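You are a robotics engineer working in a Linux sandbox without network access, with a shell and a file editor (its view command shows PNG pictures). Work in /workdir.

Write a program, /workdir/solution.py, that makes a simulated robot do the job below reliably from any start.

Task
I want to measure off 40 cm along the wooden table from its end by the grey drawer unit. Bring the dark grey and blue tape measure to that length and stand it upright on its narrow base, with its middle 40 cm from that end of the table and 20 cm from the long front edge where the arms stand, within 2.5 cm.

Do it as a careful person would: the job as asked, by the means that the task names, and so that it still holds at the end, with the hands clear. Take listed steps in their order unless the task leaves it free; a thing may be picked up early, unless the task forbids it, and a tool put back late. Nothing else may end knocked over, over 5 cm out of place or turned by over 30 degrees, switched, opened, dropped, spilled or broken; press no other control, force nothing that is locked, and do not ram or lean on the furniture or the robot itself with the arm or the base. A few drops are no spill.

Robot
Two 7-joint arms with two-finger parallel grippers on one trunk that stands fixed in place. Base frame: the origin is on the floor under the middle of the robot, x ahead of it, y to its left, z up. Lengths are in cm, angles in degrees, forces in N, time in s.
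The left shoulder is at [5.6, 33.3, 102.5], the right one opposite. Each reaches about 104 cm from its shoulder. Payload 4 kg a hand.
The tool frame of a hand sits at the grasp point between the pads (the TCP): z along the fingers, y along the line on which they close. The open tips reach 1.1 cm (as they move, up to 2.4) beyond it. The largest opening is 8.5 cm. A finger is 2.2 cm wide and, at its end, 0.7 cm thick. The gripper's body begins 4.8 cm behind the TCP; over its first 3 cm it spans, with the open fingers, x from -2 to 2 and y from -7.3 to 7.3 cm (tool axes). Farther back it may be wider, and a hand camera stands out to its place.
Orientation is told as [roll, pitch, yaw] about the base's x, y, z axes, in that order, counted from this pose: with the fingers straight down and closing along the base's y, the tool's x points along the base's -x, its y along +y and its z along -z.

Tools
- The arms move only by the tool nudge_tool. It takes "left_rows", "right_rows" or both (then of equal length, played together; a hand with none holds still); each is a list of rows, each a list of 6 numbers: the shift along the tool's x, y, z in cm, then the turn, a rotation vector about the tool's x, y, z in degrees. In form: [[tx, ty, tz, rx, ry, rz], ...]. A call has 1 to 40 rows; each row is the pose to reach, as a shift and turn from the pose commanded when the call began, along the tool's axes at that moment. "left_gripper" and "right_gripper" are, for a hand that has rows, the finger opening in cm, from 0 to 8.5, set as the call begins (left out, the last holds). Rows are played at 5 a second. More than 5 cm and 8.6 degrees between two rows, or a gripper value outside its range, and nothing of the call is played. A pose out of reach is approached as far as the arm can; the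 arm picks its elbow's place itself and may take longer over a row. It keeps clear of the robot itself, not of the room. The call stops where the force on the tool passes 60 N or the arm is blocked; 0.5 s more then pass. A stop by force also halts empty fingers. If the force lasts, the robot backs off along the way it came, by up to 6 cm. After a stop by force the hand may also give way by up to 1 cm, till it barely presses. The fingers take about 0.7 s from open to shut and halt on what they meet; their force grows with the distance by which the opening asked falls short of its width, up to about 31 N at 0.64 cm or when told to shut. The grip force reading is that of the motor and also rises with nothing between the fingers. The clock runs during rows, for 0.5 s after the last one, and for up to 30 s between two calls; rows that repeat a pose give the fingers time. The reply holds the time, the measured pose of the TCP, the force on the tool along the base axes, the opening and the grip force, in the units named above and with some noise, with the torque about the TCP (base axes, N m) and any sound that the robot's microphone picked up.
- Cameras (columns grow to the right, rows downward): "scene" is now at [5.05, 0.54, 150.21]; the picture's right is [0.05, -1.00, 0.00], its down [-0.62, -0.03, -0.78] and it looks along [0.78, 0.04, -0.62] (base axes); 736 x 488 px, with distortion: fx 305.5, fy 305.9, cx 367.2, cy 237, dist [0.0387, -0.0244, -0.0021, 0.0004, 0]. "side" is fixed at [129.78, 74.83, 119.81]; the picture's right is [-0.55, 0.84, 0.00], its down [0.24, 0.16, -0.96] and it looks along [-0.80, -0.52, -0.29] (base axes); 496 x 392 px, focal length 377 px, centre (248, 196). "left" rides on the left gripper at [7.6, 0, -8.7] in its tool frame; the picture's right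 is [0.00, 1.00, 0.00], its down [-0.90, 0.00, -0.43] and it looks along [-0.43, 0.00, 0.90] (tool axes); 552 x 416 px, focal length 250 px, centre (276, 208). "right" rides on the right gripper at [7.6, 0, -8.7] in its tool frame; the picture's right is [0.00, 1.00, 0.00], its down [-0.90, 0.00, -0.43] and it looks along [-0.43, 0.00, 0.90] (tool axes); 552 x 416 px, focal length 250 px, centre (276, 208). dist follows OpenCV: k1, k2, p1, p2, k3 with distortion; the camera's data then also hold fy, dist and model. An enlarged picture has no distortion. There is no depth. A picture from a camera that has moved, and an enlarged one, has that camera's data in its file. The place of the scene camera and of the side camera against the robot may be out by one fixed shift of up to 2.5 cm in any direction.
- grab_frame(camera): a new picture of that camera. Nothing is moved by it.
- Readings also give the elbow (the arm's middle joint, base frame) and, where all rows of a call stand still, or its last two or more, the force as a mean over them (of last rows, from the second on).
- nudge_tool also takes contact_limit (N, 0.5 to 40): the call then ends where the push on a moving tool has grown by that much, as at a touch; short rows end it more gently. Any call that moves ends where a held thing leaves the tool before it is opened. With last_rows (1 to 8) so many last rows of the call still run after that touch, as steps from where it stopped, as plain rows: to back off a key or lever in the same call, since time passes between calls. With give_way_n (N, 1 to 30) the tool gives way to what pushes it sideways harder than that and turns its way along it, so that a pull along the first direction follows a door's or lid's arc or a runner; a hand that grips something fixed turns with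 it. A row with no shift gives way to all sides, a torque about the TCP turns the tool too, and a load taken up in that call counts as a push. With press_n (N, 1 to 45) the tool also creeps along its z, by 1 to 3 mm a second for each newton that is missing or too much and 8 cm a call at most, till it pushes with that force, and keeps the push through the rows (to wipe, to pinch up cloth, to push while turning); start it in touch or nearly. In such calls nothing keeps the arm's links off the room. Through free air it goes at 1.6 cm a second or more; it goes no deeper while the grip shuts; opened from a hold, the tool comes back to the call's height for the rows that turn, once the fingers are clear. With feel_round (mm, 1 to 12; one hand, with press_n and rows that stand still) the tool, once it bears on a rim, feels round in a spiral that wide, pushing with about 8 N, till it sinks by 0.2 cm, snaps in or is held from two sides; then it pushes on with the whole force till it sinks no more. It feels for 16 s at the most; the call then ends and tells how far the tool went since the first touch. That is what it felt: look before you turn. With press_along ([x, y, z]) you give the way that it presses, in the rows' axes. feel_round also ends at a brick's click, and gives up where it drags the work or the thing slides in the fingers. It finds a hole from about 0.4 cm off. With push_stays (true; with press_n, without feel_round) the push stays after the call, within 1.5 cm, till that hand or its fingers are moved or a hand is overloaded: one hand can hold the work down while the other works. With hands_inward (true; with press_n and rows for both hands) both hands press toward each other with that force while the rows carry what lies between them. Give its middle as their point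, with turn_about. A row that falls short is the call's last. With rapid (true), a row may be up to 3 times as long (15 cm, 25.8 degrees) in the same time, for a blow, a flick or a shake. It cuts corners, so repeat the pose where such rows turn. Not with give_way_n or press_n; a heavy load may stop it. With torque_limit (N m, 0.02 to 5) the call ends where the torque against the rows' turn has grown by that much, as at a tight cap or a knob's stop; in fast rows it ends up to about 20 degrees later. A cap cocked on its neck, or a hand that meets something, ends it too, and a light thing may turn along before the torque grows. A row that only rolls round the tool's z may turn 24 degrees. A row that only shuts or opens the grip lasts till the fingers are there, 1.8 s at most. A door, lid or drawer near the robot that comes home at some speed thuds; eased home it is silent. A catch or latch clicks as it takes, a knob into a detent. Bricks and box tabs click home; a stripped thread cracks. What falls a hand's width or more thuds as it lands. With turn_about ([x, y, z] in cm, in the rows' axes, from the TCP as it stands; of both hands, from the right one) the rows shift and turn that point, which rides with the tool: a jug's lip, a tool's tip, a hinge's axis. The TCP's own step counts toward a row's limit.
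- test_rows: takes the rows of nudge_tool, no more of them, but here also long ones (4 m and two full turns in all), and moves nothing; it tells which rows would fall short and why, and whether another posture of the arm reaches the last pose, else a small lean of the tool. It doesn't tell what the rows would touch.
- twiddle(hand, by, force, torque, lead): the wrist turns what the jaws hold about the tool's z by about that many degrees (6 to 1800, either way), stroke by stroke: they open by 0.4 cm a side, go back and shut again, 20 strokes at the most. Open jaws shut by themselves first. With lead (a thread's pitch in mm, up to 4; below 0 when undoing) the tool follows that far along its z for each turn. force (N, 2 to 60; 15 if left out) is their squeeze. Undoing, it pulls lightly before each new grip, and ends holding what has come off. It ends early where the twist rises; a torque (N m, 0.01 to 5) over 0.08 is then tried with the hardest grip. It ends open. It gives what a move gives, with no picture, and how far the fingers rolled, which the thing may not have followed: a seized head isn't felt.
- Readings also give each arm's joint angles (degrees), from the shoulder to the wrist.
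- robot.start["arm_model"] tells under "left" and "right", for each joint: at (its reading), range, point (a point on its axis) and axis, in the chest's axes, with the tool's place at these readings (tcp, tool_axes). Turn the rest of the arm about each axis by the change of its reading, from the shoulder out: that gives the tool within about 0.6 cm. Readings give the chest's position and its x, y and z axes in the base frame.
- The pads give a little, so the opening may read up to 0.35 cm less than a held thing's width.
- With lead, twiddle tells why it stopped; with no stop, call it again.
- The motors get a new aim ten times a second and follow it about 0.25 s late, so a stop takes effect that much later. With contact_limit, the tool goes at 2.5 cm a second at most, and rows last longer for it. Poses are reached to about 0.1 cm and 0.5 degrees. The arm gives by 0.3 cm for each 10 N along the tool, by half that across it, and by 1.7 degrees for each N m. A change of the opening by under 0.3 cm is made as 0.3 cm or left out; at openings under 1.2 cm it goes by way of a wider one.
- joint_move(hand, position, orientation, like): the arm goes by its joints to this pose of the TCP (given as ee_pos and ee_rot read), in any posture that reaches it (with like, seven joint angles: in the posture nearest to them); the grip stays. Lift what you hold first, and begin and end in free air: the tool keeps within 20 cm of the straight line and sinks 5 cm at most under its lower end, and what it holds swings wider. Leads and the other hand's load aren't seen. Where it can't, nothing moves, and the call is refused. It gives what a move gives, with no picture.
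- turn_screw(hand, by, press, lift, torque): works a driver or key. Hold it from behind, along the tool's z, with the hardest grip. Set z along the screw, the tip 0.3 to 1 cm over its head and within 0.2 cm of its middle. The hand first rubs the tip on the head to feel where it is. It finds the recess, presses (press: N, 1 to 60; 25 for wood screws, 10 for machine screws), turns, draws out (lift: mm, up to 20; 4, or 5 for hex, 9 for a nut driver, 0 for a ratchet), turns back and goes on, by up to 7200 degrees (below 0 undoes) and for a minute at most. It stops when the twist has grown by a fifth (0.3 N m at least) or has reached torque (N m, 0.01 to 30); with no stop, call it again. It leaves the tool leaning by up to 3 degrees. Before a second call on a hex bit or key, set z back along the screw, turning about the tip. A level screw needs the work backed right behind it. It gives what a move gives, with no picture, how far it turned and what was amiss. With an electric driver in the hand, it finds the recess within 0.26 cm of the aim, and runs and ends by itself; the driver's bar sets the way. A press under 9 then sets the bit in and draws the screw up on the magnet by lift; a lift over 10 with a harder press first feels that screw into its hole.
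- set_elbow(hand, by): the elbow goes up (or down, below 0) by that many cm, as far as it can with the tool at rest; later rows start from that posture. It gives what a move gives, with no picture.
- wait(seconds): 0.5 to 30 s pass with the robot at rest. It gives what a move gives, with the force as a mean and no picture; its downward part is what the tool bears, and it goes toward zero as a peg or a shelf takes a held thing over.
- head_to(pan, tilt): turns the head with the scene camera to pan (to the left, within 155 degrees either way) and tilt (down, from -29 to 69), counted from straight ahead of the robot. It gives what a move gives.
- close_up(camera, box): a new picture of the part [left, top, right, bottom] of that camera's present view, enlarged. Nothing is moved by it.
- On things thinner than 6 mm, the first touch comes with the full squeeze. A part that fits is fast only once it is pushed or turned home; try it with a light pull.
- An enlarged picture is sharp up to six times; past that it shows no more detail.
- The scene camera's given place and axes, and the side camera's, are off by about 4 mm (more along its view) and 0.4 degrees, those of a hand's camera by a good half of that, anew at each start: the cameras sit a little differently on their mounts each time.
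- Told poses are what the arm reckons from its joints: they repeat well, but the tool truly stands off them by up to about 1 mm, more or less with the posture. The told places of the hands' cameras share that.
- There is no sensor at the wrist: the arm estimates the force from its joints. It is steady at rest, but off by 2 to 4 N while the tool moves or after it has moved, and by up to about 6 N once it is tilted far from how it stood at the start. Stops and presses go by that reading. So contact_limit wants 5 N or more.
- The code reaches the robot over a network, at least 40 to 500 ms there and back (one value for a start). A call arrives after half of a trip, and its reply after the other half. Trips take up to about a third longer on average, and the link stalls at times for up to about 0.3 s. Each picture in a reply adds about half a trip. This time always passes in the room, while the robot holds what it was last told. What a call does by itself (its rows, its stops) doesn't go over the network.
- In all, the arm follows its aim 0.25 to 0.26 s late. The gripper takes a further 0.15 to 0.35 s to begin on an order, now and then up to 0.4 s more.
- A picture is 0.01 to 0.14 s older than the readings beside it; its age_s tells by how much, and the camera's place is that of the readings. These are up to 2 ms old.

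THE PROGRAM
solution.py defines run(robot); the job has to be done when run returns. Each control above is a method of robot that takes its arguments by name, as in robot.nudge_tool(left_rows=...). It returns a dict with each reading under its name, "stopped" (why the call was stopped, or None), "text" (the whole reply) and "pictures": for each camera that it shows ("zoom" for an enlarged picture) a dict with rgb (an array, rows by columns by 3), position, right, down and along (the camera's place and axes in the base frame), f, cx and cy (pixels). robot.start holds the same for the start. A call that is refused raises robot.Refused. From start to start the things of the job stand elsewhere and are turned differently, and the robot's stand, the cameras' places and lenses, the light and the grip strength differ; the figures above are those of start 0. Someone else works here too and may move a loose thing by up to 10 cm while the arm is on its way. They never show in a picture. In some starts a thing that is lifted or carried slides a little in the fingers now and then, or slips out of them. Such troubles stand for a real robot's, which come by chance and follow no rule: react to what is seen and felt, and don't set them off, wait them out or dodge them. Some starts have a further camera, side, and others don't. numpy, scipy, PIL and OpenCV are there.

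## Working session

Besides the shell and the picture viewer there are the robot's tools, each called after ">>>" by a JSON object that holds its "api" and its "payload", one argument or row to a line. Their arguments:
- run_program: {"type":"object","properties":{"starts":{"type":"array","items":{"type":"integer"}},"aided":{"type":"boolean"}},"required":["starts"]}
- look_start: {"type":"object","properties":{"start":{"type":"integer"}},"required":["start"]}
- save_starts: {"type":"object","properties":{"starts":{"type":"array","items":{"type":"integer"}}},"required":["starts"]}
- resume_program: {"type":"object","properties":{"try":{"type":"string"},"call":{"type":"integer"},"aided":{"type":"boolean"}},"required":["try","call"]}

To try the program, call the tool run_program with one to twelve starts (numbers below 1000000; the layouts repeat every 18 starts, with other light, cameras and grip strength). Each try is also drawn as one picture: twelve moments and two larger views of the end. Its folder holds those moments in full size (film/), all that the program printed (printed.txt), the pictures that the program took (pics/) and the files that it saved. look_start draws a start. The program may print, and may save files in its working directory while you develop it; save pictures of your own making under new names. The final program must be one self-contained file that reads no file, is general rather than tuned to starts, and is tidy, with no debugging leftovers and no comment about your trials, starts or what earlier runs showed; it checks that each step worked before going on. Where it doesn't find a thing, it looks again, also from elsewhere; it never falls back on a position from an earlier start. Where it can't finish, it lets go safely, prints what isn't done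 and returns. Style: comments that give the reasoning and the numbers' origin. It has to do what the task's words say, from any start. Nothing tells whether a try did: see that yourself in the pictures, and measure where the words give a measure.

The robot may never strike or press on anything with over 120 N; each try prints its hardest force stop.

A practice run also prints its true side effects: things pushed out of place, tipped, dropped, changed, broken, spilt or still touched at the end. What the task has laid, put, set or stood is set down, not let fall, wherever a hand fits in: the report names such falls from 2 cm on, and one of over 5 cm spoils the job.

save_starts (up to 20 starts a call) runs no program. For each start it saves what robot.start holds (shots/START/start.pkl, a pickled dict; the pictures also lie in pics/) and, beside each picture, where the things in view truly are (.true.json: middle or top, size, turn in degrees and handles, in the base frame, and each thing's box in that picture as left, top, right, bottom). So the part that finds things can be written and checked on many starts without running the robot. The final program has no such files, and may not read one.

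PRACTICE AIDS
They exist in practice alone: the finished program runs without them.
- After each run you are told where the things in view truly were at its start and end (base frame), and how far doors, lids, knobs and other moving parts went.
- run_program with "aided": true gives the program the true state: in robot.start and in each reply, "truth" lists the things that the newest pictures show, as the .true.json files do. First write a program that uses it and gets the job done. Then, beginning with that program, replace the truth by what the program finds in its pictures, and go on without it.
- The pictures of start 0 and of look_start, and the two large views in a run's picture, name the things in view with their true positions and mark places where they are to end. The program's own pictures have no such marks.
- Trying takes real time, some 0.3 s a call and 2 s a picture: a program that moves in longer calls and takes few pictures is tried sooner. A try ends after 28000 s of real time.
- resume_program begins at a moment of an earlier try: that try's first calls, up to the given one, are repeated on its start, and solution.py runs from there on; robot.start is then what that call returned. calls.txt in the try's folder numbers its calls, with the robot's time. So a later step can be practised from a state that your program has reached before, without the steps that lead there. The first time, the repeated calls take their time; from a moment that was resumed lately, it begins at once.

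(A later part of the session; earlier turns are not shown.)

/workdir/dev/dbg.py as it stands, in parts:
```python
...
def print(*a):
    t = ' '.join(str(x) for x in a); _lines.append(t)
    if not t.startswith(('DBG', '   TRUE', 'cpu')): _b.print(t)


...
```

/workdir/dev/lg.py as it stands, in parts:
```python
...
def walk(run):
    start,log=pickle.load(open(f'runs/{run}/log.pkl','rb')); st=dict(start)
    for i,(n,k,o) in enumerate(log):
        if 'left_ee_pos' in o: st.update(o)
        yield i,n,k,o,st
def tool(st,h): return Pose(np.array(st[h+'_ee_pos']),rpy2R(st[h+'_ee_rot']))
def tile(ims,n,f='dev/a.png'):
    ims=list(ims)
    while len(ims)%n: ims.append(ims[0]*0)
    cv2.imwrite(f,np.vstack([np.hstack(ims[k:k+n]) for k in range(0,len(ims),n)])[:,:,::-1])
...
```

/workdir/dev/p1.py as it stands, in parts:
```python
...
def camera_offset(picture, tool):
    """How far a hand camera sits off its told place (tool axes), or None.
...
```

```bash
cd /workdir && cat dev/p3.py
```

```text
# ---------------------------------------------------------------- planning

LIFT = 2.5  # clears cables and flat things, and leaves it little way to fall if it slips
TURN_OVER = 6.5  # height of its middle while it is stood up: a corner is 4.9 cm away
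LANE = 14.0  # depth at which it is carried: far from the edge, short of the clutter
HOVER = 15.0  # joint moves may sink 5 cm, and must still clear the 6.7 cm case
STAND_OFF = 6.5  # the open tips then wait about 2 cm short of the case
# Past these tilts the wrist (leaning forward) or the camera (leaning back) nears the table.
TILTS = np.array([-33, -25, -10, 5, 15, 25, 35, 45, 57, 65])
HEADINGS = np.arange(0, 360, 15)
ONE_MOVE = 5.0  # the cost of one more pick and place, in units of strain

Grip = namedtuple("Grip", "arm axis tilt pose cost")  # axis: the case's, across the jaws
Move = namedtuple("Move", "grip spot heading ends_upright cost")


def backed_off(pose, distance):
    return Pose(pose.at - distance * pose.axes[..., 2], pose.axes)


def hover_over(pose, table):
    """Back along the fingers and up, with the case in view between them."""
    at = backed_off(pose, 8.0).at
    at[..., 2] = np.maximum(at[..., 2], table.height + HOVER)
    return Pose(at, pose.axes)


def relative(pose, frame):
    return Pose((pose.at - frame.at) @ frame.axes, frame.axes.T @ pose.axes)


def compose(frame, pose):
    return Pose(placed(pose.at, frame), frame.axes @ pose.axes)


def holding(tape, held):
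    """The tool's pose that brings a case held so (tool frame) to a pose."""
    axes = tape.axes @ held.axes.T
    return Pose(tape.at - axes @ held.at, axes)


def upright_tilt(held):
    """The hand's tilt at which a case held so (tool frame) stands upright."""
    return np.degrees(np.arctan2(held.axes[0, 2], -held.axes[2, 2]))


class Planner:
    """Chooses arm, grip and resting place for the next move."""

    def __init__(self, arms, table, room):
        self.arms, self.table, self.room = arms, table, room
        self.goal = table.point(FROM_END, FROM_FRONT)
        self.ease = {}

    def crowding(self, pose):
        """A cost for the fingers, and a low camera, coming near other things."""
        parts = np.array([(0, -5, 0), (0, 5, 0), (0, -7, -5), (0, 7, -5), (8, 0, -9), (0, 0, -12)])
        points = pose.at[..., None, :] + parts @ np.swapaxes(pose.axes, -1, -2)
        low = 1 - ramp(points[..., 2] - self.table.height, 5, 10)
        return 4 * (low * (1 - ramp(self.room(points), 0, 5))).max(-1)

    def effort(self, arm, pose):
        """The cost of working at a pose, coming and going by way of its hover."""
        strain = np.maximum(arm.model.strain(pose), arm.model.strain(hover_over(pose, self.table)))
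        # A hand that lies low, or has its camera underneath, has less room to spare.
        tilt = np.degrees(np.arcsin(pose.axes[..., 2, 0]))
        return strain + self.crowding(pose) + 1.5 * ramp(tilt, 40, 65) ** 2 + 1.5 * ramp(-tilt, -10, 30)

    def grip_pose(self, tape, axis, heading, tilt):
        axes = hand_axes(heading, tilt)
        # On the faces the pads sit over the reel, 1.2 cm short of the middle to leave
        # the palm room. On the rim they have to reach its widest part.
        at = tape.at - axes[..., 2] * (1.2 if axis == 1 else 0.0)
        # The lowest corner of a pad (tip 1.7 cm out on a wide grip, 2.3 on a narrow one)
        # keeps 0.5 cm off the table.
        lean = np.radians(np.abs(tilt))
        hang = (2.3 if axis == 1 else 1.7) * np.cos(lean) + 1.1 * np.sin(lean)
        at[..., 2] = np.maximum(at[..., 2], self.table.height + hang + 0.5)
        return Pose(at, axes)

    def grips(self, tape):
        """All grips in reach, with the jaws across one of the case's level axes."""
        found = []
        for axis in np.flatnonzero(np.abs(tape.axes[2]) < 0.5):
            headings, tilts = (a.ravel() for a in np.meshgrid(
                bearing(tape.axes[:, axis]) + np.array([-90, 90]), TILTS))
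            poses = self.grip_pose(tape, axis, headings, tilts)
            for arm in self.arms:
                # The faces leave the jaws more room and hold it better against tipping.
                costs = self.effort(arm, poses) + (0.0 if axis == 1 else 0.7)
                found += [Grip(arm, axis, tilts[i], Pose(poses.at[i], poses.axes[i]), costs[i])
                          for i in np.flatnonzero(np.isfinite(costs))]
        return found

    def setting_down(self, held, spot, heading, tilt):
        """The tool's pose that rests a case held so (tool frame) on a spot."""
        axes = hand_axes(heading, tilt)
        height = rest_height(hand_axes(0, tilt) @ held.axes)
        return Pose(spot + height * UP - axes @ held.at, axes)

    def outlook(self, tape):
        """What is still to pay once the case rests so, away from the goal."""
        best = 3 * ONE_MOVE
        for grip in self.grips(tape):
            held = relative(tape, grip.pose)
            tilt = upright_tilt(held)
            if grip.axis == 2 or not TILTS[0] - 3 < tilt < TILTS[-1] + 3:
                continue
            key = (grip.arm.name, round(tilt))
            if key not in self.ease:
                self.ease[key] = self.effort(grip.arm, self.setting_down(held, self.goal, HEADINGS, tilt)).min()
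            best = min(best, grip.cost + min(self.ease[key], 2 * ONE_MOVE))
        if not is_upright(tape):
            # Standing it up is easiest with its base pointing away from the robot.
            best += ONE_MOVE * (2 + tape.axes[:, 2] @ self.table.inward)
        return ONE_MOVE + best

    def relay_spots(self):
        """Free spots in the lane, from one shoulder's line to the other's."""
        ends = [self.table.measure(arm.model.shoulder)[0] for arm in self.arms]
        spots = self.table.point(np.linspace(*ends, 7), LANE - 2)
        along, _ = self.table.measure(spots)
        return list(spots[(self.room(spots) > 9) & (along > 12)])

    def moves(self, tape, grips, spots):
        """The moves with these grips, cheapest first; the goal is always among the spots."""
        found, outlooks = [], {}
        for grip in grips:
            held = relative(tape, grip.pose)
            ways = {is_upright(tape): grip.tilt}
            if not is_upright(tape) and grip.axis != 2 and TILTS[0] - 3 < upright_tilt(held) < TILTS[-1] + 3:
                ways[True] = upright_tilt(held)
            first = bearing(grip.pose.axes[:, 1]) + 90
            for (ends_upright, tilt), (index, spot) in product(ways.items(), enumerate([self.goal] + spots)):
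                poses = self.setting_down(held, spot, first + HEADINGS, tilt)
                costs = (grip.cost + self.effort(grip.arm, poses) + np.abs(wrap(HEADINGS)) / 180
                         + np.linalg.norm(spot - tape.at) / 100)
                for i in np.flatnonzero(np.isfinite(costs)):
                    after = compose(Pose(poses.at[i], poses.axes[i]), held)
                    key = (index, *np.round(after.axes.ravel() * 20).astype(int))
                    if key not in outlooks:
                        outlooks[key] = 0.0 if index == 0 and is_upright(after) else self.outlook(after)
                    found.append(Move(grip, spot, first + HEADINGS[i], ends_upright, costs[i] + outlooks[key]))
        return sorted(found, key=lambda move: move.cost)

    def route(self, start, end):
        """Poses of the case from one resting place to just over another, along the lane."""
        (along0, depth0), (along1, depth1) = self.table.measure(start.at), self.table.measure(end.at)
        stops = [(0.0, depth0), (1.0, depth1)]
        if abs(along1 - along0) > 20:
            stops[1:1] = [(0.3, LANE), (0.7, LANE)]
        whole = turn_between(start.axes, end.axes)
        tips_over = start.axes[2] @ end.axes[2] < 0.8
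        height = TURN_OVER if tips_over else rest_height(end.axes) + LIFT
        return [Pose(self.table.point(along0 + share * (along1 - along0), depth, height),
                     start.axes @ turn(whole, share)) for share, depth in stops]


# ---------------------------------------------------------------- the job

class Job:
    MOST_STEPS = 30  # approaches and moves; two to four do when nothing goes wrong

    def __init__(self, robot):
        self.robot = robot
        readings = dict(robot.start)
        self.arms = [Arm(robot, name, readings) for name in ("left", "right")]
        self.table = self.planner = self.plan = None
        self.busy = None  # the arm that is out over the table
        self.held = None  # the case's pose in that arm's tool frame, while it is held
        self.last_seen = None  # where to look for it next
        self.fell = False  # it got to where it rests by falling
        self.barred = []  # grips that turned out not to work

    # ---- getting about

    def clear_view(self):
        """Park the arm that is out."""
        if self.busy:
            self.busy.rise(self.table.height + HOVER)
            self.busy.park()
            self.busy = None

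    def bring(self, arm, pose):
        """Bring one arm to a pose high over the table, with the other out of its way."""
        if self.busy is not arm:
            self.clear_view()
        self.busy = arm
        arm.rise(self.table.height + HOVER)
        arm.travel(pose)

    def bring_camera(self, arm, spot):
        """Hold the hand camera over a spot, looking about straight down."""
        # The camera looks 25 degrees more steeply down than the fingers point.
        tilts = np.array([25, 35, 45, 55])
        axes = hand_axes(bearing(spot - arm.model.shoulder), tilts)
        poses = Pose(spot - axes @ (7.6, 0, -8.7), axes)
        best = np.argmin(arm.model.strain(poses) + tilts / 20)
        self.bring(arm, Pose(poses.at[best], poses.axes[best]))

    def nearest_arm(self, spot):
        return min(self.arms, key=lambda arm: np.linalg.norm(arm.model.shoulder - spot))

    def head_view(self, pan, tilt):
        self.robot.head_to(pan=float(pan), tilt=float(tilt))
        return View(self.robot.grab_frame(camera="scene")["pictures"]["scene"])

    def survey(self, tilt=45):
        """Two overlapping head views, which take in the table from end to end."""
        self.clear_view()
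        return [self.head_view(pan, tilt) for pan in (-30, 30)]

    # ---- measuring

    def find_table(self):
        for arm in self.arms:
            arm.park()
        for tilt in (45, 35, 55):
            views = self.survey(tilt)
            self.table = Plan(views, DESK_HEIGHT).rough_table()
            if self.table:
                return views
        raise GiveUp("the table was not found")

    def calibrate(self, arm):
        """Find a hand camera's offset once, with the open fingers over bare wood."""
        if arm.camera_offset is not None:
            return
        line, _ = self.table.measure(arm.model.shoulder)
        spots = self.table.point(np.maximum(line + np.arange(-24, 25, 6), 20), LANE, HOVER + 11)
        bare = cv2.blur(self.plan.wood.astype(np.float32), self.plan.window(24))
        shares = self.plan.lookup(bare, spots) - np.abs(self.table.measure(spots)[0] - line) / 2000
        for spot in spots[np.argsort(-shares)[:3]]:
            self.bring_camera(arm, spot)
            arm.camera_offset = camera_offset(arm.picture(), arm.pose)
            if arm.camera_offset is not None:
                return
        arm.camera_offset = np.zeros(3)  # the told place still serves, with less to spare

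    def measure_table(self):
        """Fix the corner, the edges' direction and the height with a hand camera."""
        rough = self.table
        arm = self.nearest_arm(rough.corner)
        self.calibrate(arm)
        # Far enough inside both edges to be over the top in spite of the rough fit, and
        # 20 cm apart, which gives the height to about 2 mm.
        for stations in (((12, 8, 36), (32, 12, 36)), ((16, 14, 42), (36, 8, 42))):
            views = []
            for station in stations:
                self.bring_camera(arm, rough.point(*station))
                views.append(arm.view(arm.picture()))
            table = fit_corner(views, rough)
            if table:
                self.table = table
                return
        raise GiveUp("the table's corner could not be measured")

    def search(self, views=None):
        """The tape measure's rough pose, from the head or else from the hands."""
        level = self.table.height + 2.5  # between its middle when lying and when standing
        for tilt in (45, 55):
            views = views or self.survey(tilt)
            self.plan = Plan(views, self.table.height)
            for spot in Plan(views, level).tape_like_spots(self.table, 4):
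                self.clear_view()
                sight = spot - views[0].eye
                view = self.head_view(bearing(sight), np.degrees(np.arcsin(-unit(sight)[2])))
                picture = close_up(self.robot, "scene", view, spot, 9)
                tape = TapeFit(View(picture, scale=CLOSE_SCALE * 0.8)).on_table(spot, self.table.height)
                if tape:
                    return tape
            views = None
        for along in range(20, 141, 30):
            station = self.table.point(along, LANE, 38)
            arm = self.nearest_arm(station)
            try:
                self.bring_camera(arm, station)
            except Setback:
                continue
            for spot in Plan([arm.view(arm.picture())], level).tape_like_spots(self.table, 2):
                tape = self.look(arm, spot, 9)
                if tape:
                    return tape
        raise GiveUp("the tape measure is nowhere to be seen on the table")

    def look(self, arm, spot, radius=8):
        """The tape measure's pose from a hand camera, if it rests near a spot."""
        return TapeFit(arm.close_view(spot, radius)).on_table(spot, self.table.height)

    def look_in_hand(self, arm):
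        """Where the case now sits between the jaws (tool frame); None if it isn't there."""
        tool = arm.pose
        tape = compose(tool, self.held)
        fit = TapeFit(arm.close_view(tape.at - UP, 6.5))
        across, in_plane = tool.axes[:, 1], tool.axes.T[::2]
        # The pads only let it slide in their own plane, and its weight takes it down.
        starts = [Pose(tape.at - sag * UP, tape.axes) for sag in (0, 1.2, 2.4)]
        slid = max((fit.settle(start, in_plane) for start in starts), key=fit.score)
        starts = [Pose(slid.at, turn(across, angle) @ slid.axes) for angle in (0, -20, 20)]
        swung = max((fit.settle(start, in_plane, across) for start in starts), key=fit.score)
        print('DBG in hand', (slid.at - tape.at).round(2), slid.at.round(2), 'q', round(fit.quality(slid), 2), 'swung', round(upright_tilt(relative(swung, tool)) - upright_tilt(self.held), 1), 'q', round(fit.quality(swung), 2))
        # Its round outline tells little of a swing, so that has to fit clearly better.
        best = swung if fit.quality(swung) > fit.quality(slid) + 0.1 else slid
        return relative(best, tool) if fit.quality(best) > SURE else None

    def miss(self, tape):
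        return np.linalg.norm((tape.at - self.planner.goal)[:2])

    # ---- handling

    def choose(self, tape):
        """The best move for the case resting so."""
        room = self.plan.room(self.table, tape.at)
        self.planner = Planner(self.arms, self.table, lambda points: self.plan.lookup(room, points))
        grips = [grip for grip in self.planner.grips(tape)
                 if not any(grip.arm is bad.arm and alike(grip.pose, bad.pose, 3, 6) for bad in self.barred)]
        # A hand that is already in place is preferred, so that plans don't flip to and fro.
        grips = [grip._replace(cost=grip.cost - 1.0) if self.is_poised(grip) else grip for grip in grips]
        moves = self.planner.moves(tape, grips, self.planner.relay_spots())
        if not moves:
            raise GiveUp("the tape measure is out of both arms' reach")
        m = moves[0]; print('DBG choose', m.grip.arm.name, 'axis', m.grip.axis, 'tilt', m.grip.tilt, 'from', round(bearing(m.grip.pose.axes[:, 1]) + 90), 'to', m.spot.round(1), round(wrap(m.heading)), m.ends_upright, round(m.cost, 1), len(moves))
        return [move for move in moves if move.grip is moves[0].grip]

    def is_poised(self, grip):
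        return grip.arm is self.busy and alike(grip.arm.pose, hover_over(grip.pose, self.table), 5, 9)

    def resting_pose(self, move, held):
        """The tool's pose at the end of a move, levelling out any swing of the case."""
        tilt = move.grip.tilt
        if move.ends_upright:
            tilt = np.clip(upright_tilt(held), TILTS[0] - 5, TILTS[-1] + 5)
        return self.planner.setting_down(held, move.spot, move.heading, tilt)

    def workable(self, moves, tape):
        """The first of these moves that the arm can follow all the way from where it is."""
        grip = moves[0].grip
        held = relative(tape, grip.pose)
        for move in moves[:12]:
            end = self.resting_pose(move, held)
            carried = [holding(stop, held) for stop in self.planner.route(tape, compose(end, held))]
            path = [backed_off(grip.pose, STAND_OFF), grip.pose, *carried, end, backed_off(end, STAND_OFF)]
            if move.cost < moves[0].cost + ONE_MOVE and grip.arm.can_follow(path):
                return move
        return None

    def confirm(self, arm, tape):
        """A fresh sighting of the case, which must be about where it was."""
        seen = self.look(arm, tape.at, 7)
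        if not seen or not alike(seen, tape, 1.2, 12):
            raise Setback("the tape measure is no longer where it was seen")
        return seen

    def pick(self, grip, tape):
        """Close in with a look at each stage, as someone may move it meanwhile, and grip."""
        arm = grip.arm
        arm.reach(backed_off(grip.pose, STAND_OFF), 2.0, gap=OPEN)
        seen = self.confirm(arm, tape)
        pose = compose(seen, relative(grip.pose, tape))
        arm.reach(backed_off(pose, STAND_OFF - 0.5), 1.0)
        arm.reach(pose, 0.5, contact_limit=9)
        held = relative(self.confirm(arm, seen), arm.pose)
        # Shutting, the jaws centre the case and square it with themselves.
        squared = relative(seen, pose).axes
        self.held = Pose(held.at * (1, 0, 1), squared)
        arm.set_gap(0.0)
        self.check_gap(grip)

    def check_gap(self, grip):
        if abs(grip.arm.gap - TAPE_SIZE[grip.axis]) > 0.7:  # twice what the pads give
            raise Setback(f"the jaws are {grip.arm.gap:.1f} cm apart: no good hold on the tape measure")

    def carry(self, move):
        """Lift and carry in legs, checking the hold after each."""
        arm, first_hold = move.grip.arm, self.held
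        end = compose(self.resting_pose(move, self.held), self.held)
        for leg, stop in enumerate(self.planner.route(compose(arm.pose, self.held), end)):
            arm.reach(holding(stop, self.held), 2.0)
            self.check_gap(move.grip)
            if leg == 0:
                continue
            # A slide along flat faces leaves the gap as it is; only the camera shows it.
            seen = self.look_in_hand(arm)
            if seen and not alike(seen, self.held, 0.5, 6):  # more than the fit's own scatter
                self.held = seen
            if not alike(self.held, first_hold, 1.6, 30):  # the pads are nearly off its middle
                raise Setback("the tape measure has slid in the fingers")

    def place(self, move):
        arm = move.grip.arm
        end = self.resting_pose(move, self.held)
        if angle_between(arm.pose.axes, end.axes) > 2:
            arm.reach(Pose(end.at + LIFT * UP, end.axes), 1.0, contact_limit=9)
        self.set_down(arm, end)

    def set_down(self, arm, end):
        """Lower the case till the table bears it, then open and draw back."""
        # The force reading drifts by up to 4 N in motion, hence no lower limits. The last
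        # stretch is crept, so that the stop's 0.25 s delay adds only a millimetre.
        if arm.pose.at[2] > end.at[2] + 1.0:
            arm.glide(Pose(end.at + 0.8 * UP, end.axes), 0.3, contact_limit=7)
        if not arm.glide(Pose(end.at - 1.0 * UP, end.axes), 0.08, contact_limit=6):
            arm.glide(Pose(end.at - 3.0 * UP, end.axes), 0.08, contact_limit=6)
        arm.set_gap(OPEN)
        self.held = None
        self.withdraw(arm)

    def withdraw(self, arm):
        """Back off along the fingers, so that they pass the case, and then up."""
        work = arm.pose
        arm.glide(backed_off(work, STAND_OFF), 1.0)
        arm.glide(hover_over(work, self.table), 2.0)

    def recover(self):
        """After a setback: put down what is still held, and get the hand clear."""
        arm = self.busy
        if arm is None:
            return
        if self.held:
            arm.wait(1.0)  # fingers that have lost it take that long to shut
            tool = arm.pose
            tape = compose(tool, self.held)
            self.last_seen = tape.at
            if arm.gap > 1.5:
                drop = tape.at[2] - self.table.height - rest_height(tape.axes)
                self.set_down(arm, Pose(tool.at - drop * UP, tool.axes))
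            else:
                self.held, self.fell = None, True
                arm.set_gap(0.0)
                arm.rise(self.table.height + HOVER - 3)
                arm.set_gap(OPEN)
                arm.glide(hover_over(tool, self.table), 2.0)
        elif arm.pose.at[2] < self.table.height + HOVER - 1:
            self.withdraw(arm)

    def step(self, tape, close):
        """Get one step on from a sighting, `close` if a hand camera has just made it."""
        self.last_seen = tape.at
        moves = self.choose(tape)
        grip = moves[0].grip
        if not close or not self.is_poised(grip):
            self.calibrate(grip.arm)
            self.bring(grip.arm, hover_over(grip.pose, self.table))
            return
        move = self.workable(moves, tape)
        if not move:
            self.barred.append(grip)
            return
        self.pick(grip, tape)
        self.carry(move)
        self.place(move)
        self.last_seen, self.fell = move.spot + 3 * UP, False

    def work(self):
        views = self.find_table()
        self.plan = Plan(views, DESK_HEIGHT)
        self.measure_table()
        tape, close = self.search(views), False
        for _ in range(self.MOST_STEPS):
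            try:
                self.step(tape, close)
            except Setback as setback:
                print(f"Looking again: {setback}.")
                self.recover()
            tape, close = self.busy and self.look(self.busy, self.last_seen, 10), True
            if not tape:
                tape, close = self.search(), False
            # One that fell onto the mark is still picked up and set down properly.
            elif is_upright(tape) and self.miss(tape) < GOOD_ENOUGH and not self.fell:
                along, depth = self.table.measure(tape.at)
                print(f"Done: the tape measure stands {along:.1f} cm from the drawer end "
                      f"and {depth:.1f} cm from the front edge.")
                return
        raise GiveUp("the tape measure is not standing on the mark")


def alike(a, b, distance, angle):
    return np.linalg.norm(a.at - b.at) < distance and angle_between(a.axes, b.axes) < angle


def run(robot):
    job = Job(robot)
    try:
        job.work()
    except (GiveUp, Setback, robot.Refused) as trouble:
        print(f"Not done: {trouble}.")
        job.recover()
```

```bash
cd /workdir && cat dev/build.sh dev/dbg.py dev/lg.py dev/sum.py dev/lib0.py dev/t5.py
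```

```text
cd /workdir; cat dev/p1.py dev/p2.py dev/p3.py > dev/sol.py; cat dev/sol.py dev/dbg.py $1 > solution.py


import builtins as _b
_lines = []
def print(*a):
    t = ' '.join(str(x) for x in a); _lines.append(t)
    if not t.startswith(('DBG', '   TRUE', 'cpu')): _b.print(t)


class _Spy:
    def __init__(s, r): s.r = r; s.start = r.start; s.Refused = r.Refused; s.log = []
    def __getattr__(s, n):
        f = getattr(s.r, n)
        def g(**k):
            out = f(**k); s.log.append((n, k, out))
            for t in out.get('truth') or []:
                if t['name'] == 'tape measure' and n in ('close_up',): print('   TRUE', t['centre'], t['yaw'], t['tilt'], t['foot_top_z'])
            return out
        return g
_run = run
def run(robot):
    import pickle, time
    spy = _Spy(robot); t0 = time.process_time()
    try: _run(spy)
    finally:
        pickle.dump((robot.start, spy.log), open('log.pkl', 'wb')); print('cpu', round(time.process_time() - t0, 1)); open('dbg.txt', 'w').write('\n'.join(_lines) + '\n')
    
import sys,pickle; sys.path.insert(0,'dev')
from sol import *
from lib0 import rpy2R
def walk(run):
    start,log=pickle.load(open(f'runs/{run}/log.pkl','rb')); st=dict(start)
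    for i,(n,k,o) in enumerate(log):
        if 'left_ee_pos' in o: st.update(o)
        yield i,n,k,o,st
def tool(st,h): return Pose(np.array(st[h+'_ee_pos']),rpy2R(st[h+'_ee_rot']))
def tile(ims,n,f='dev/a.png'):
    ims=list(ims)
    while len(ims)%n: ims.append(ims[0]*0)
    cv2.imwrite(f,np.vstack([np.hstack(ims[k:k+n]) for k in range(0,len(ims),n)])[:,:,::-1])
def edge(im,m,c=(0,255,0)):
    im[cv2.morphologyEx(m.astype(np.uint8),cv2.MORPH_GRADIENT,np.ones((2,2),np.uint8))>0]=c; return im
import sys,re,glob
for d in sorted(glob.glob(f'runs/{sys.argv[1]}_start*'),key=lambda x:int(x.split('start')[1])):
    print('==',d)
    for l in open(d+'/dbg.txt'):
        if re.search(sys.argv[2],l): print(l.rstrip().replace('DBG ','')[:170])
import numpy as np, cv2, pickle
from scipy.spatial.transform import Rotation as Rot
R0=np.diag([-1.,1,-1])
def rpy2R(r): return Rot.from_euler('xyz',r,degrees=True).as_matrix()@R0
def R2rpy(R): return Rot.from_matrix(R@R0).as_euler('xyz',degrees=True)
def toolR(az,tilt):
    az,t=np.radians([az,tilt]); h=np.array([np.cos(az),np.sin(az),0]); up=np.array([0,0,1.])
    z=h*np.sin(t)-up*np.cos(t); x=h*np.cos(t)+up*np.sin(t)
    return np.c_[x,np.cross(z,x),z]
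class B:
    def __init__(s,robot): s.r=robot; s.last=robot.start; s.log=[]
    def pose(s,h): return np.array(s.last[h+'_ee_pos']),rpy2R(s.last[h+'_ee_rot'])
    def rows(s,h,p,R,step=4,ang=8):
        p0,Ra=s.pose(h); d=Ra.T@(np.array(p)-p0); w=Rot.from_matrix(Ra.T@R).as_rotvec(degrees=True)
        n=int(max(1,np.ceil(np.linalg.norm(d)/step),np.ceil(np.linalg.norm(w)/ang)))
        return [list(map(float,np.r_[d,w]*k/n)) for k in range(1,n+1)]
    def go(s,h,p,R,step=4,**k):
        s.last=s.r.nudge_tool(**{h+'_rows':s.rows(h,p,R,step)},**k)
        q,Q=s.pose(h)
        print('go',h,np.round(p,1),'err',np.round(q-p,2),round(np.degrees(Rot.from_matrix(Q.T@R).magnitude()),2),s.last['stopped'],s.last[h+'_joint angles'],s.last[h+'_elbow'],list(s.last.get('pictures',{})),s.last['time'])
        return s.last
    def keep(s,r,tag):
        s.log.append((tag,r))
    def save(s): pickle.dump(s.log,open('log.pkl','wb'))
from lg import *
for run in sys.argv[1:]:
    for i,n,k,o,st in walk(run):
        h=k.get('camera')
        if n=='grab_frame' and h in('left','right'): print(run,h,tool(st,h).at[2],end=' '); camera_offset(o['pictures'][h],tool(st,h))
```

```bash
cd /workdir && python dev/sum.py 004 '.' | awk '/^==/{n=0} {n++; if(n<45) print}' | sed -n 1,100p; cat runs/004_start2/printed.txt | tail -30
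```

```text
== runs/004_start1
travel left [ 35.   60.6 107.5] [-44.   8.   0.  92.  -1.  75.  14.] [-40.2, 8.8, 5.3, 91.7, -2.1, 74.8, 16.0]  7.0
travel right [ 34.8 -60.5 107.5] [-44.   8.  -0.  92.  -1.  75.  14.] [-43.3, 8.7, 1.8, 91.9, -1.6, 74.7, 15.5]  14.4
beyond 1 1.0 0.04 [ 55. -55.  75.] -0.0
beyond -1 1.0 0.29 [ 55.  102.2  75. ] -0.0
travel right [ 65.8 -33.5  89.9] [ 0. 33.  0. 97. -0. 25.  0.] [-1.3, 32.4, -1.0, 97.3, 0.7, 25.3, 0.1]  21.7
offset [ 0.21  0.1  -0.15] 0.041
travel right [ 59.8 -42.5  99.9] [-9. 19. -0. 98. -0. 38.  0.] [-9.6, 18.9, 0.9, 98.0, -1.3, 38.2, 1.9]  24.2
travel right [ 63.8 -23.5  99.9] [10. 24. -0. 90. -0. 41.  0.] [8.8, 23.6, -0.4, 91.0, 0.1, 40.2, 0.6]  27.0
sets [(True, 56), (False, 48), (True, 66), (False, 44)]
corner [58.15, -56.85, 75.85, -0.03] [0.04, 0.04, 0.05, 0.02]
spot [61.5        11.5        78.35420583] 1.03
spot [85.         63.         78.35420583] 0.92
spot [93.5        62.         78.35420583] 0.78
spot [ 87.         -37.          78.35420583] 0.58
travel right [ 34.8 -60.5 107.5] [-44.   8.  -0.  92.  -1.  75.  14.] [-42.2, 8.6, 3.3, 91.9, -2.0, 74.8, 15.8]  30.6
   TRUE [62.1, 12.9, 79.3] -90.0 1 [76.0, 82.7]
fit [60.6  13.79 79.2 ] up [0. 0. 1.] yaw -91.3 q 0.74
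choose right axis 1 tilt 35 from 89 to [ 78.2 -16.9  75.9] 74 True 0.5 3034
travel right [60.5  8.5 90.9] [ 24.  48.  -0.  69. -40.  54.  86.] [22.6, 47.8, -2.3, 69.8, -38.0, 52.5, 85.5]  38.0
   TRUE [62.1, 12.9, 79.3] -90.0 1 [76.0, 82.7]
fit [50.62 18.95 79.45] up [-1.  0.  0.] yaw -87.3 q 0.68
choose right axis 1 tilt -33 from -87 to [ 78.2 -16.9  75.9] -42 True 3.1 2639
travel right [50.9 13.9 90.9] [ 34.  43.  -0.  80. -40.  47. -96.] [33.7, 42.0, 0.8, 80.5, -40.5, 46.9, -95.1]  49.5
   TRUE [62.1, 12.9, 79.3] -90.0 1 [76.0, 82.7]
fit [46.31  9.78 79.45] up [1. 0. 0.] yaw 2.1 q 0.9
choose right axis 1 tilt -33 from 182 to [ 78.2 -16.9  75.9] 77 True 3.4 3051
travel right [41.3  9.6 90.9] [66. 33. -0. 99. 46. 43. 82.] [65.9, 32.6, -0.3, 99.4, 46.6, 42.6, 82.0]  61.0
   TRUE [62.1, 12.9, 79.3] -90.0 1 [76.0, 82.7]
fit [37.3   8.85 79.45] up [-1.  0.  0.] yaw 99.9 q 0.98
choose right axis 1 tilt -25 from 100 to [ 78.2 -16.9  75.9] 70 True 4.2 3100
travel right [36.6 12.7 90.9] [70. 57. 17. 47.  2. 97. 42.] [69.7, 55.4, 15.8, 49.2, 3.2, 95.5, 41.2]  66.1
   TRUE [62.1, 12.9, 79.3] -90.0 1 [76.0, 82.7]
fit [29.25 13.28 79.45] up [-1.  0.  0.] yaw 89.4 q 0.73
choose right axis 1 tilt -25 from 89 to [ 78.2 -16.9  75.9] 74 True 5.5 2661
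travel right [29.3 17.2 90.9] [ 70.  61.  -0.  37.   9. 106.  20.] [69.5, 59.7, -0.7, 39.0, 9.1, 104.8, 20.0]  69.6
   TRUE [62.1, 12.9, 79.3] -90.0 1 [76.0, 82.7]
fit [23.73 21.91 79.45] up [1. 0. 0.] yaw -4.1 q 0.97
choose right axis 1 tilt 57 from -4 to [ 78.2 -16.9  75.9] -109 True 3.6 2564
refused it found no way there; nothing moved
right hand would fall short: row 1 (row 1: the arm would meet the other arm; short by 2.0 cm and 16.0 degrees; no clear posture reaches the last pose from here; it does w
Looking again: the right hand finds no way (it found no way there; nothing moved).
   TRUE [62.1, 12.9, 79.3] -90.0 1 [76.0, 82.7]
fit [20.89 23.9  79.45] up [-1.  0.  0.] yaw -2.2 q 0.94
== runs/004_start2
travel left [ 35.   60.5 107.5] [-44.   8.   0.  92.  -1.  75.  14.] [-41.1, 8.7, 4.3, 91.8, -2.0, 74.6, 15.8]  7.4
travel right [ 34.8 -60.5 107.5] [-44.   8.   0.  92.  -1.  75.  14.] [-46.1, 8.6, -1.8, 92.0, -0.8, 74.6, 14.6]  14.9
beyond 1 1.0 0.03 [ 61. -61.  75.] -0.0
beyond -1 1.0 0.3 [ 61.  106.5  75. ] -0.0
travel right [ 71.8 -33.5  89.9] [ 0. 39.  0. 84. -0. 32.  0.] [-1.5, 39.1, -1.5, 84.2, 1.6, 31.7, -0.8]  21.8
offset [-0.1  -0.23  0.13] 0.073
travel right [ 65.9 -48.2  99.9] [-14.  28.   0.  84.  -0.  43.   0.] [-14.0, 27.7, 0.9, 84.7, -1.3, 42.5, 1.8]  24.4
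travel right [ 69.8 -29.2  99.9] [ 4. 31.  0. 79. -0. 45.  0.] [3.1, 30.5, -0.2, 79.3, 0.1, 45.3, 0.3]  26.9
sets [(True, 38), (False, 48), (True, 60), (False, 48)]
corner [63.16, -61.77, 76.0, -0.06] [0.01, 0.03, 0.03, 0.03]
spot [67.         21.         78.49672914] 1.02
spot [91.5        58.         78.49672914] 0.94
spot [ 92.5        -42.          78.49672914] 0.84
spot [100.5         57.          78.49672914] 0.8
travel right [ 34.8 -60.5 107.5] [-44.   8.   0.  92.  -1.  75.  14.] [-43.1, 8.5, 2.4, 92.0, -1.9, 74.7, 16.0]  30.2
   TRUE [68.3, 22.5, 79.3] -90.0 1 [76.0, 82.7]
fit [68.17 23.11 79.35] up [0. 0. 1.] yaw -92.4 q 0.76
choose right axis 1 tilt 45 from 88 to [ 83.2 -21.8  76. ] 58 True 1.5 1516
travel right [67.9 16.6 91. ] [ 25.  62.   0.  44. -47.  59.  83.] [23.5, 61.8, -2.9, 45.7, -44.4, 58.0, 82.6]  37.1
   TRUE [68.3, 22.5, 79.3] -90.0 1 [76.0, 82.7]
fit [58.32 25.42 79.6 ] up [-1.  0.  0.] yaw -96.2 q 0.68
choose right axis 1 tilt -33 from 264 to [ 83.2 -21.8  76. ] -36 True 3.5 1638
travel right [57.8 20.4 91. ] [  37.   52.   -0.   59.  -32.   50. -116.] [36.7, 51.4, 1.3, 60.5, -33.2, 49.6, -114.3]  49.1
   TRUE [68.3, 22.5, 79.3] -90.0 1 [76.0, 82.7]
fit [56.15 16.8  79.6 ] up [-1.  0.  0.] yaw -7.7 q 1.0
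choose left axis 2 tilt 35 from 82 to [75.2 -0.1 76. ] -83 False 14.4 1557
travel right [ 34.8 -60.5 107.5] [-44.   8.   0.  92.  -1.  75.  14.] [-41.8, 8.5, 3.7, 92.0, -1.9, 74.8, 15.9]  57.7
travel left [74.1 39.2 90.9] [-5. 41.  0. 78.  0. 36. -0.] [-6.0, 41.4, -1.0, 77.5, 0.6, 36.3, 0.3]  60.6
offset [-0.31 -0.25  0.31] 0.026
travel left [55.5 12.2 91. ] [  48.   52.   19.   64.   16.   83. -121.] [48.5, 51.0, 20.9, 64.9, 15.2, 82.5, -119.2]  67.8
   TRUE [68.3, 22.5, 79.3] -90.0 1 [76.0, 82.7]
fit [48.17 18.37 79.6 ] up [-1.  0.  0.] yaw 4.9 q 0.72
choose left axis 1 tilt -25 from 5 to [ 83.2 -21.8  76. ] -25 True 4.1 1695
travel left [52.  18.7 91. ] [ 13.  48.   0.  63.  -7.  93. -17.] [12.4, 48.2, -0.3, 63.3, -7.1, 92.6, -16.2]  75.1
   TRUE [68.3, 22.5, 79.3] -90.0 1 [76.0, 82.7]
fit [52.85 12.2  79.6 ] up [1. 0. 0.] yaw 8.3 q 0.72
choose right axis 1 tilt 57 from 8 to [ 83.2 -21.8  76. ] 143 True 3.7 2007
travel left [ 35.   60.5 107.5] [-44.   8.   0.  92.  -1.  75.  14.] [-42.3, 8.6, 2.9, 91.8, -1.8, 74.7, 15.5]  80.0
travel right [45.2 11.1 91. ] [ 71.  40.  -0. 109. -87. -49.  38.] [71.8, 39.2, 0.8, 110.4, -86.2, -47.9, 36.9]  87.1
   TRUE [68.3, 22.5, 79.3] -90.0 1 [76.0, 82.7]
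fit [46.05  8.41 79.6 ] up [-1.  0.  0.] yaw 97.7 q 0.9
choose left axis 1 tilt -25 from 98 to [ 83.2 -21.8  76. ] -22 True 4.3 2140
travel right [ 34.8 -60.5 107.5] [-44.   8.   0.  92.  -1.  75.  14.] [-43.0, 8.4, 2.1, 92.3, -1.5, 74.4, 15.5]  96.7
== runs/004_start3
travel left [ 35.2  60.5 107.5] [-44.   8.   0.  92.  -1.  75.  14.] [-40.9, 9.0, 4.2, 91.5, -2.0, 74.7, 15.5]  8.5
travel right [ 35.2 -60.5 107.5] [-44.   8.  -0.  92.  -1.  75.  14.] [-42.6, 8.9, 2.2, 91.5, -1.7, 74.7, 15.2]  15.5
beyond 1 1.0 -0.02 [ 64.5 -51.   75. ] -0.0
beyond -1 1.0 0.26 [ 64.5 114.5  75. ] -0.0
travel right [ 75.3 -31.1  89.9] [ 2. 43.  0. 76. -0. 36.  0.] [0.4, 43.2, -1.7, 75.7, 1.6, 36.3, -0.4]  21.8
offset [0.01 0.18 0.13] 0.121
travel right [ 75.3 -31.1  89.9] [ 2. 43.  0. 76. -0. 36.  0.] [0.3, 43.2, -1.9, 75.8, 1.6, 36.2, -0.3]  22.8
offset [ 0.09  0.23 -0.11] 0.123
travel right [ 75.3 -31.1  89.9] [ 2. 43.  0. 76. -0. 36.  0.] [0.3, 43.2, -1.9, 75.8, 1.6, 36.2, -0.3]  23.7
offset [ 0.09  0.23 -0.1 ] 0.122
travel right [ 69.3 -38.7  99.9] [-5. 30. -0. 81. -0. 44.  0.] [-6.1, 30.0, -0.9, 80.3, 0.0, 44.7, 0.6]  25.3
Looking again: the right hand finds no way (it found no way there; nothing moved).
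Looking again: the right hand finds no way (it found no way there; nothing moved).
Looking again: the right hand finds no way (it found no way there; nothing moved).
Not done: the tape measure is not standing on the mark.
```

View /workdir/start0/pics/000_scene.png

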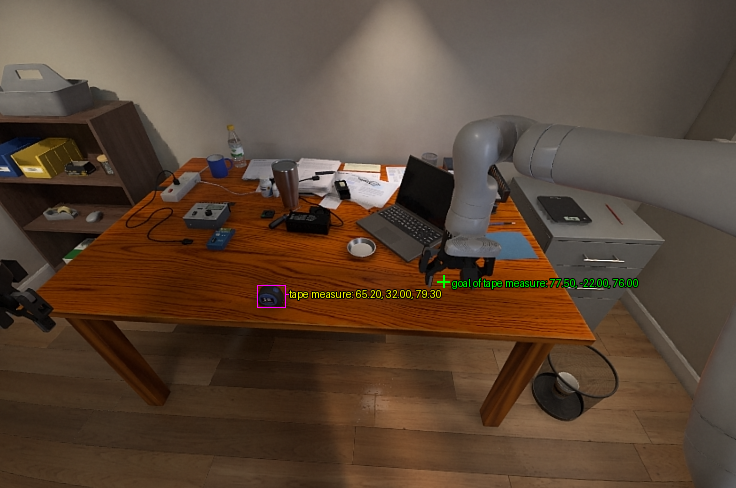

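```bash
cd /workdir && cat > dev/t6.py <<'E'
from lg import *
ims=[]
for run in sys.argv[1:]:
    c=0
    for i,n,k,o,st in walk(run):
        if n=='close_up':
            c+=1
            if c<=3: ims.append(cv2.resize(np.asarray(o['pictures']['zoom']['rgb']),(552,416))); print(run,i,k,o['pictures']['zoom']['rgb'].shape)
tile(ims,3)
E
python dev/t6.py 004_start1 004_start2 004_start6; python dev/sum.py 004 '.' | sed -n '/start6/,$p' | head -30
```

```text
004_start1 15 {'camera': 'scene', 'box': [346, 211, 437, 271]} (486, 736, 3)
004_start1 17 {'camera': 'right', 'box': [133, 98, 416, 312]} (416, 552, 3)
004_start1 19 {'camera': 'right', 'box': [123, 45, 428, 275]} (416, 552, 3)
004_start2 15 {'camera': 'scene', 'box': [346, 213, 442, 277]} (486, 736, 3)
004_start2 17 {'camera': 'right', 'box': [140, 111, 414, 318]} (416, 552, 3)
004_start2 19 {'camera': 'right', 'box': [124, 44, 430, 275]} (416, 552, 3)
004_start6 15 {'camera': 'scene', 'box': [335, 203, 446, 276]} (486, 736, 3)
004_start6 17 {'camera': 'right', 'box': [132, 98, 416, 312]} (416, 552, 3)
004_start6 19 {'camera': 'right', 'box': [141, 131, 408, 332]} (416, 552, 3)
== runs/004_start6
travel left [ 35.   60.5 107.5] [-44.   8.   0.  92.  -1.  75.  14.] [-43.3, 9.0, 1.7, 91.4, -1.6, 75.1, 15.5]  7.0
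travel right [ 34.6 -60.4 107.5] [-44.   8.   0.  92.  -1.  75.  14.] [-45.7, 8.3, -0.9, 92.3, -1.2, 74.5, 15.2]  14.6
beyond 1 1.0 0.01 [ 59.5 -55.5  75. ] -0.0
beyond -1 1.0 0.24 [ 59.5 107.8  75. ] -0.0
travel right [ 70.3 -33.4  89.9] [ 0. 38.  0. 87. -0. 30.  0.] [-0.8, 37.2, -0.4, 87.8, 0.2, 30.0, 0.3]  21.2
offset [-0.13  0.26 -0.13] 0.042
travel right [ 64.3 -43.   99.9] [-9. 25.  0. 89. -0. 41.  0.] [-9.0, 24.6, 1.4, 89.3, -1.4, 41.4, 1.8]  23.4
travel right [ 68.3 -24.   99.9] [ 9. 30. -0. 81. -0. 44.  0.] [7.6, 29.1, -0.6, 82.0, 0.4, 43.7, 0.1]  25.9
sets [(True, 51), (False, 48), (True, 64), (False, 44)]
corner [63.11, -56.95, 75.64, -0.1] [0.02, 0.03, 0.04, 0.03]
spot [66.          0.5        78.13767852] 1.01
spot [90.5        63.         78.13767852] 0.92
spot [ 91.5        -36.5         78.13767852] 0.85
spot [99.         62.         78.13767852] 0.79
travel right [ 34.6 -60.4 107.5] [-44.   8.   0.  92.  -1.  75.  14.] [-43.3, 8.2, 1.9, 92.4, -1.6, 74.3, 15.9]  29.9
   TRUE [66.0, 1.8, 79.3] -90.0 1 [76.0, 82.7]
fit [64.95  2.58 78.99] up [0. 0. 1.] yaw -90.7 q 0.77
choose right axis 1 tilt 35 from 89 to [ 83.2 -17.   75.6] 59 True 0.6 1935
travel right [64.9 -2.7 90.6] [ 12.  50.   0.  66. -39.  62.  95.] [10.7, 49.4, -2.6, 67.1, -37.5, 60.6, 94.9]  37.4
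   TRUE [66.0, 1.8, 79.3] -90.0 1 [76.0, 82.7]
fit [55.4   7.95 79.24] up [-1.  0.  0.] yaw -105.3 q 0.64
choose right axis 1 tilt 57 from 75 to [ 83.2 -17.   75.6] 150 True 3.2 1989
travel right [53.4  0.5 90.6] [ 12.  39.  -0. 112.  84. -48. -35.] [9.7, 39.3, -2.6, 112.5, 84.5, -47.4, -33.7]  47.0
   TRUE [66.0, 1.8, 79.3] -90.0 1 [76.0, 82.7]
fit [56.2   2.44 79.24] up [1. 0. 0.] yaw -102.9 q 0.7
choose left axis 1 tilt -33 from 77 to [ 83.2 -17.   75.6] -13 True 3.3 1839
travel right [ 34.6 -60.4 107.5] [-44.   8.   0.  92.  -1.  75.  14.] [-42.9, 8.2, 2.2, 92.4, -1.5, 74.3, 15.6]  55.1
travel left [74.1 33.4 90.5] [ 0. 41. -0. 79.  0. 35. -0.] [-1.0, 41.3, -0.8, 78.2, 0.7, 35.7, 0.2]  58.0
offset [ 0.32 -0.24 -0.63] 0.027
```

View /workdir/dev/a.png

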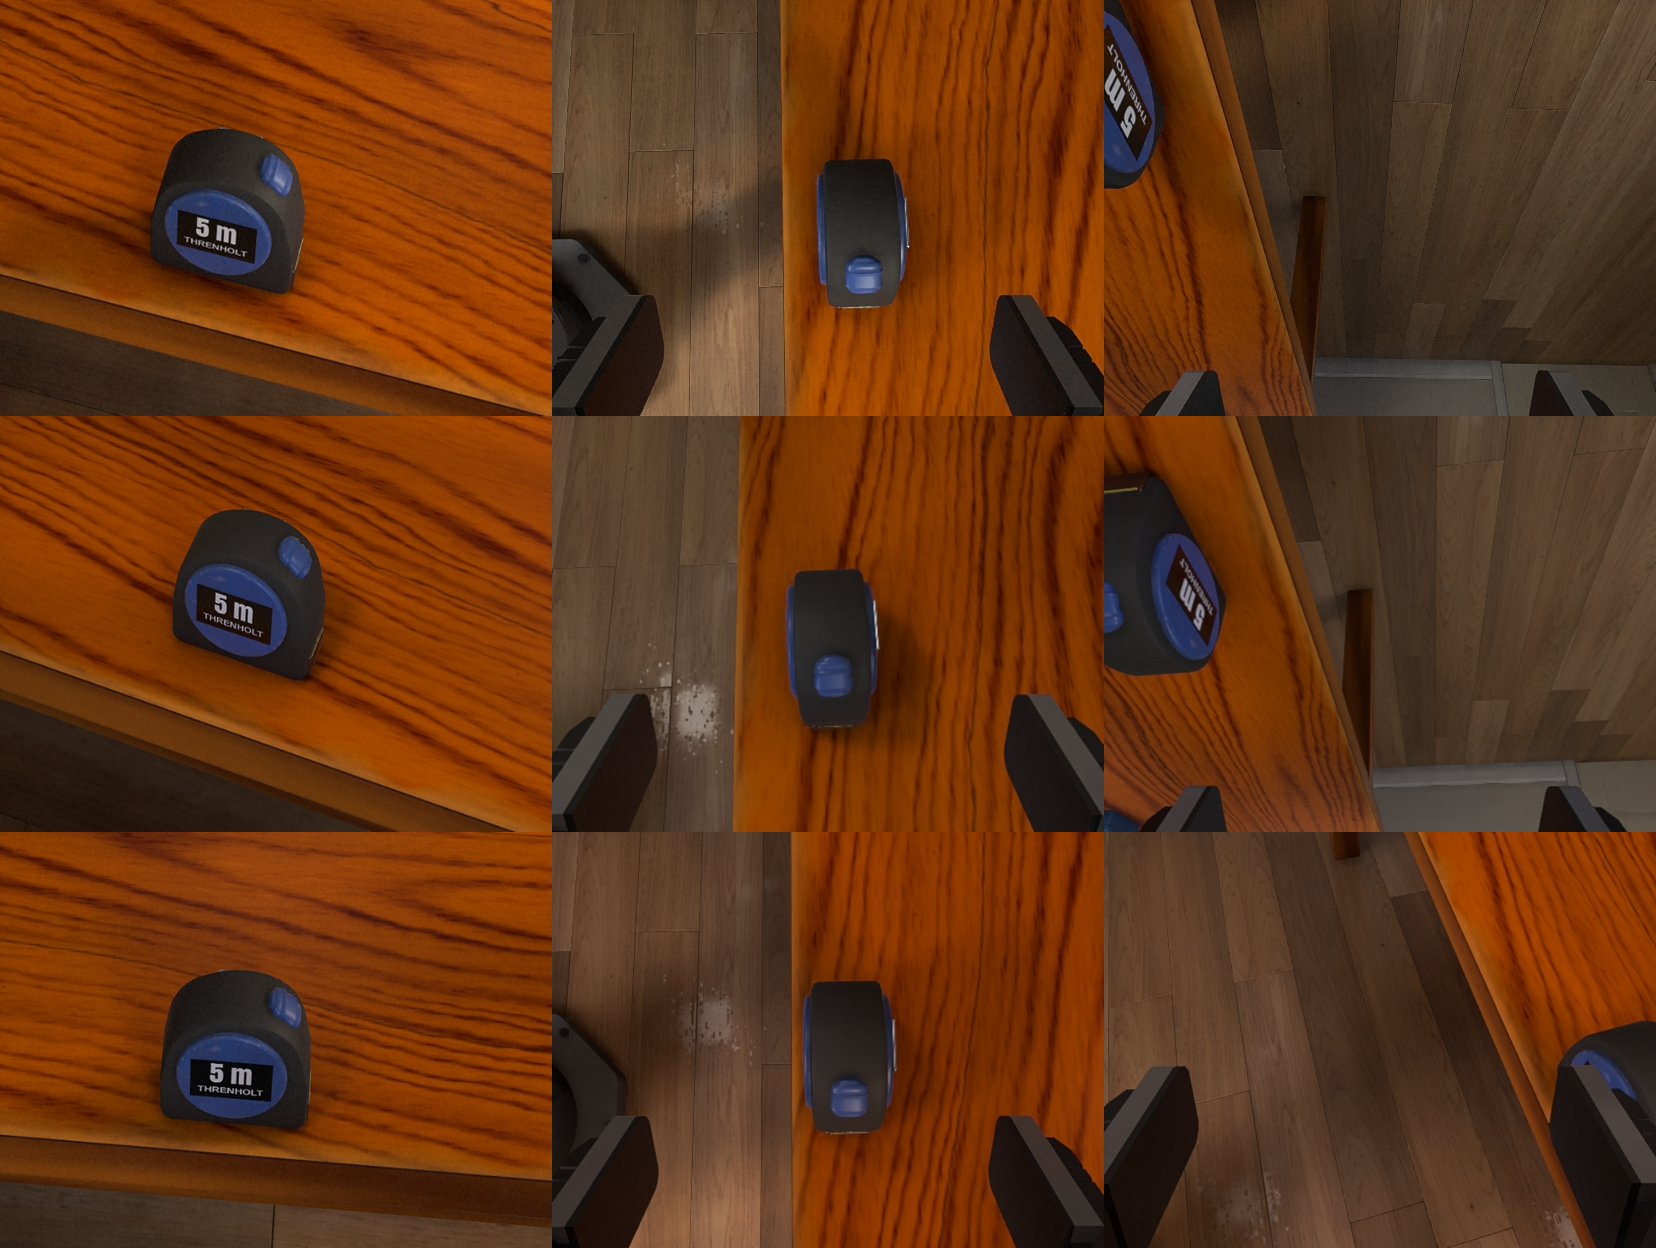

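```bash
cd /workdir && cat > dev/t7.py <<'E'
from lg import *
ims=[]
for run in sys.argv[1:]:
    done=set()
    for i,n,k,o,st in walk(run):
        h=k.get('camera')
        if n=='grab_frame' and h in('left','right') and h not in done:
            done.add(h)
            rgb=np.asarray(o['pictures'][h]['rgb'])
            print(run,h,end=' '); camera_offset(o['pictures'][h],tool(st,h))
            ims.append(cv2.resize(rgb[220:330,150:400],None,fx=3,fy=3,interpolation=cv2.INTER_CUBIC))
tile(ims,2)
E
python dev/t7.py 004_start1 004_start2 004_start3 004_start4 004_start5 004_start6
```

```text
004_start1 right DBG offset [ 0.21  0.1  -0.15] 0.041
004_start1 left DBG offset [-0.07 -0.08  0.28] 0.021
004_start2 right DBG offset [-0.1  -0.23  0.13] 0.073
004_start2 left DBG offset [-0.31 -0.25  0.31] 0.026
004_start3 right DBG offset [0.01 0.18 0.13] 0.121
004_start3 left DBG offset [-0.27  0.06  0.09] 0.032
004_start4 right DBG offset [ 0.11 -0.21  0.43] 0.073
004_start4 left DBG offset [ 0.02  0.15 -0.14] 0.023
004_start5 right DBG offset [-0.   -0.01 -0.18] 0.152
004_start5 left DBG offset [-0.27 -0.2   0.61] 0.022
004_start6 right DBG offset [-0.13  0.26 -0.13] 0.042
004_start6 left DBG offset [ 0.32 -0.24 -0.63] 0.027
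```

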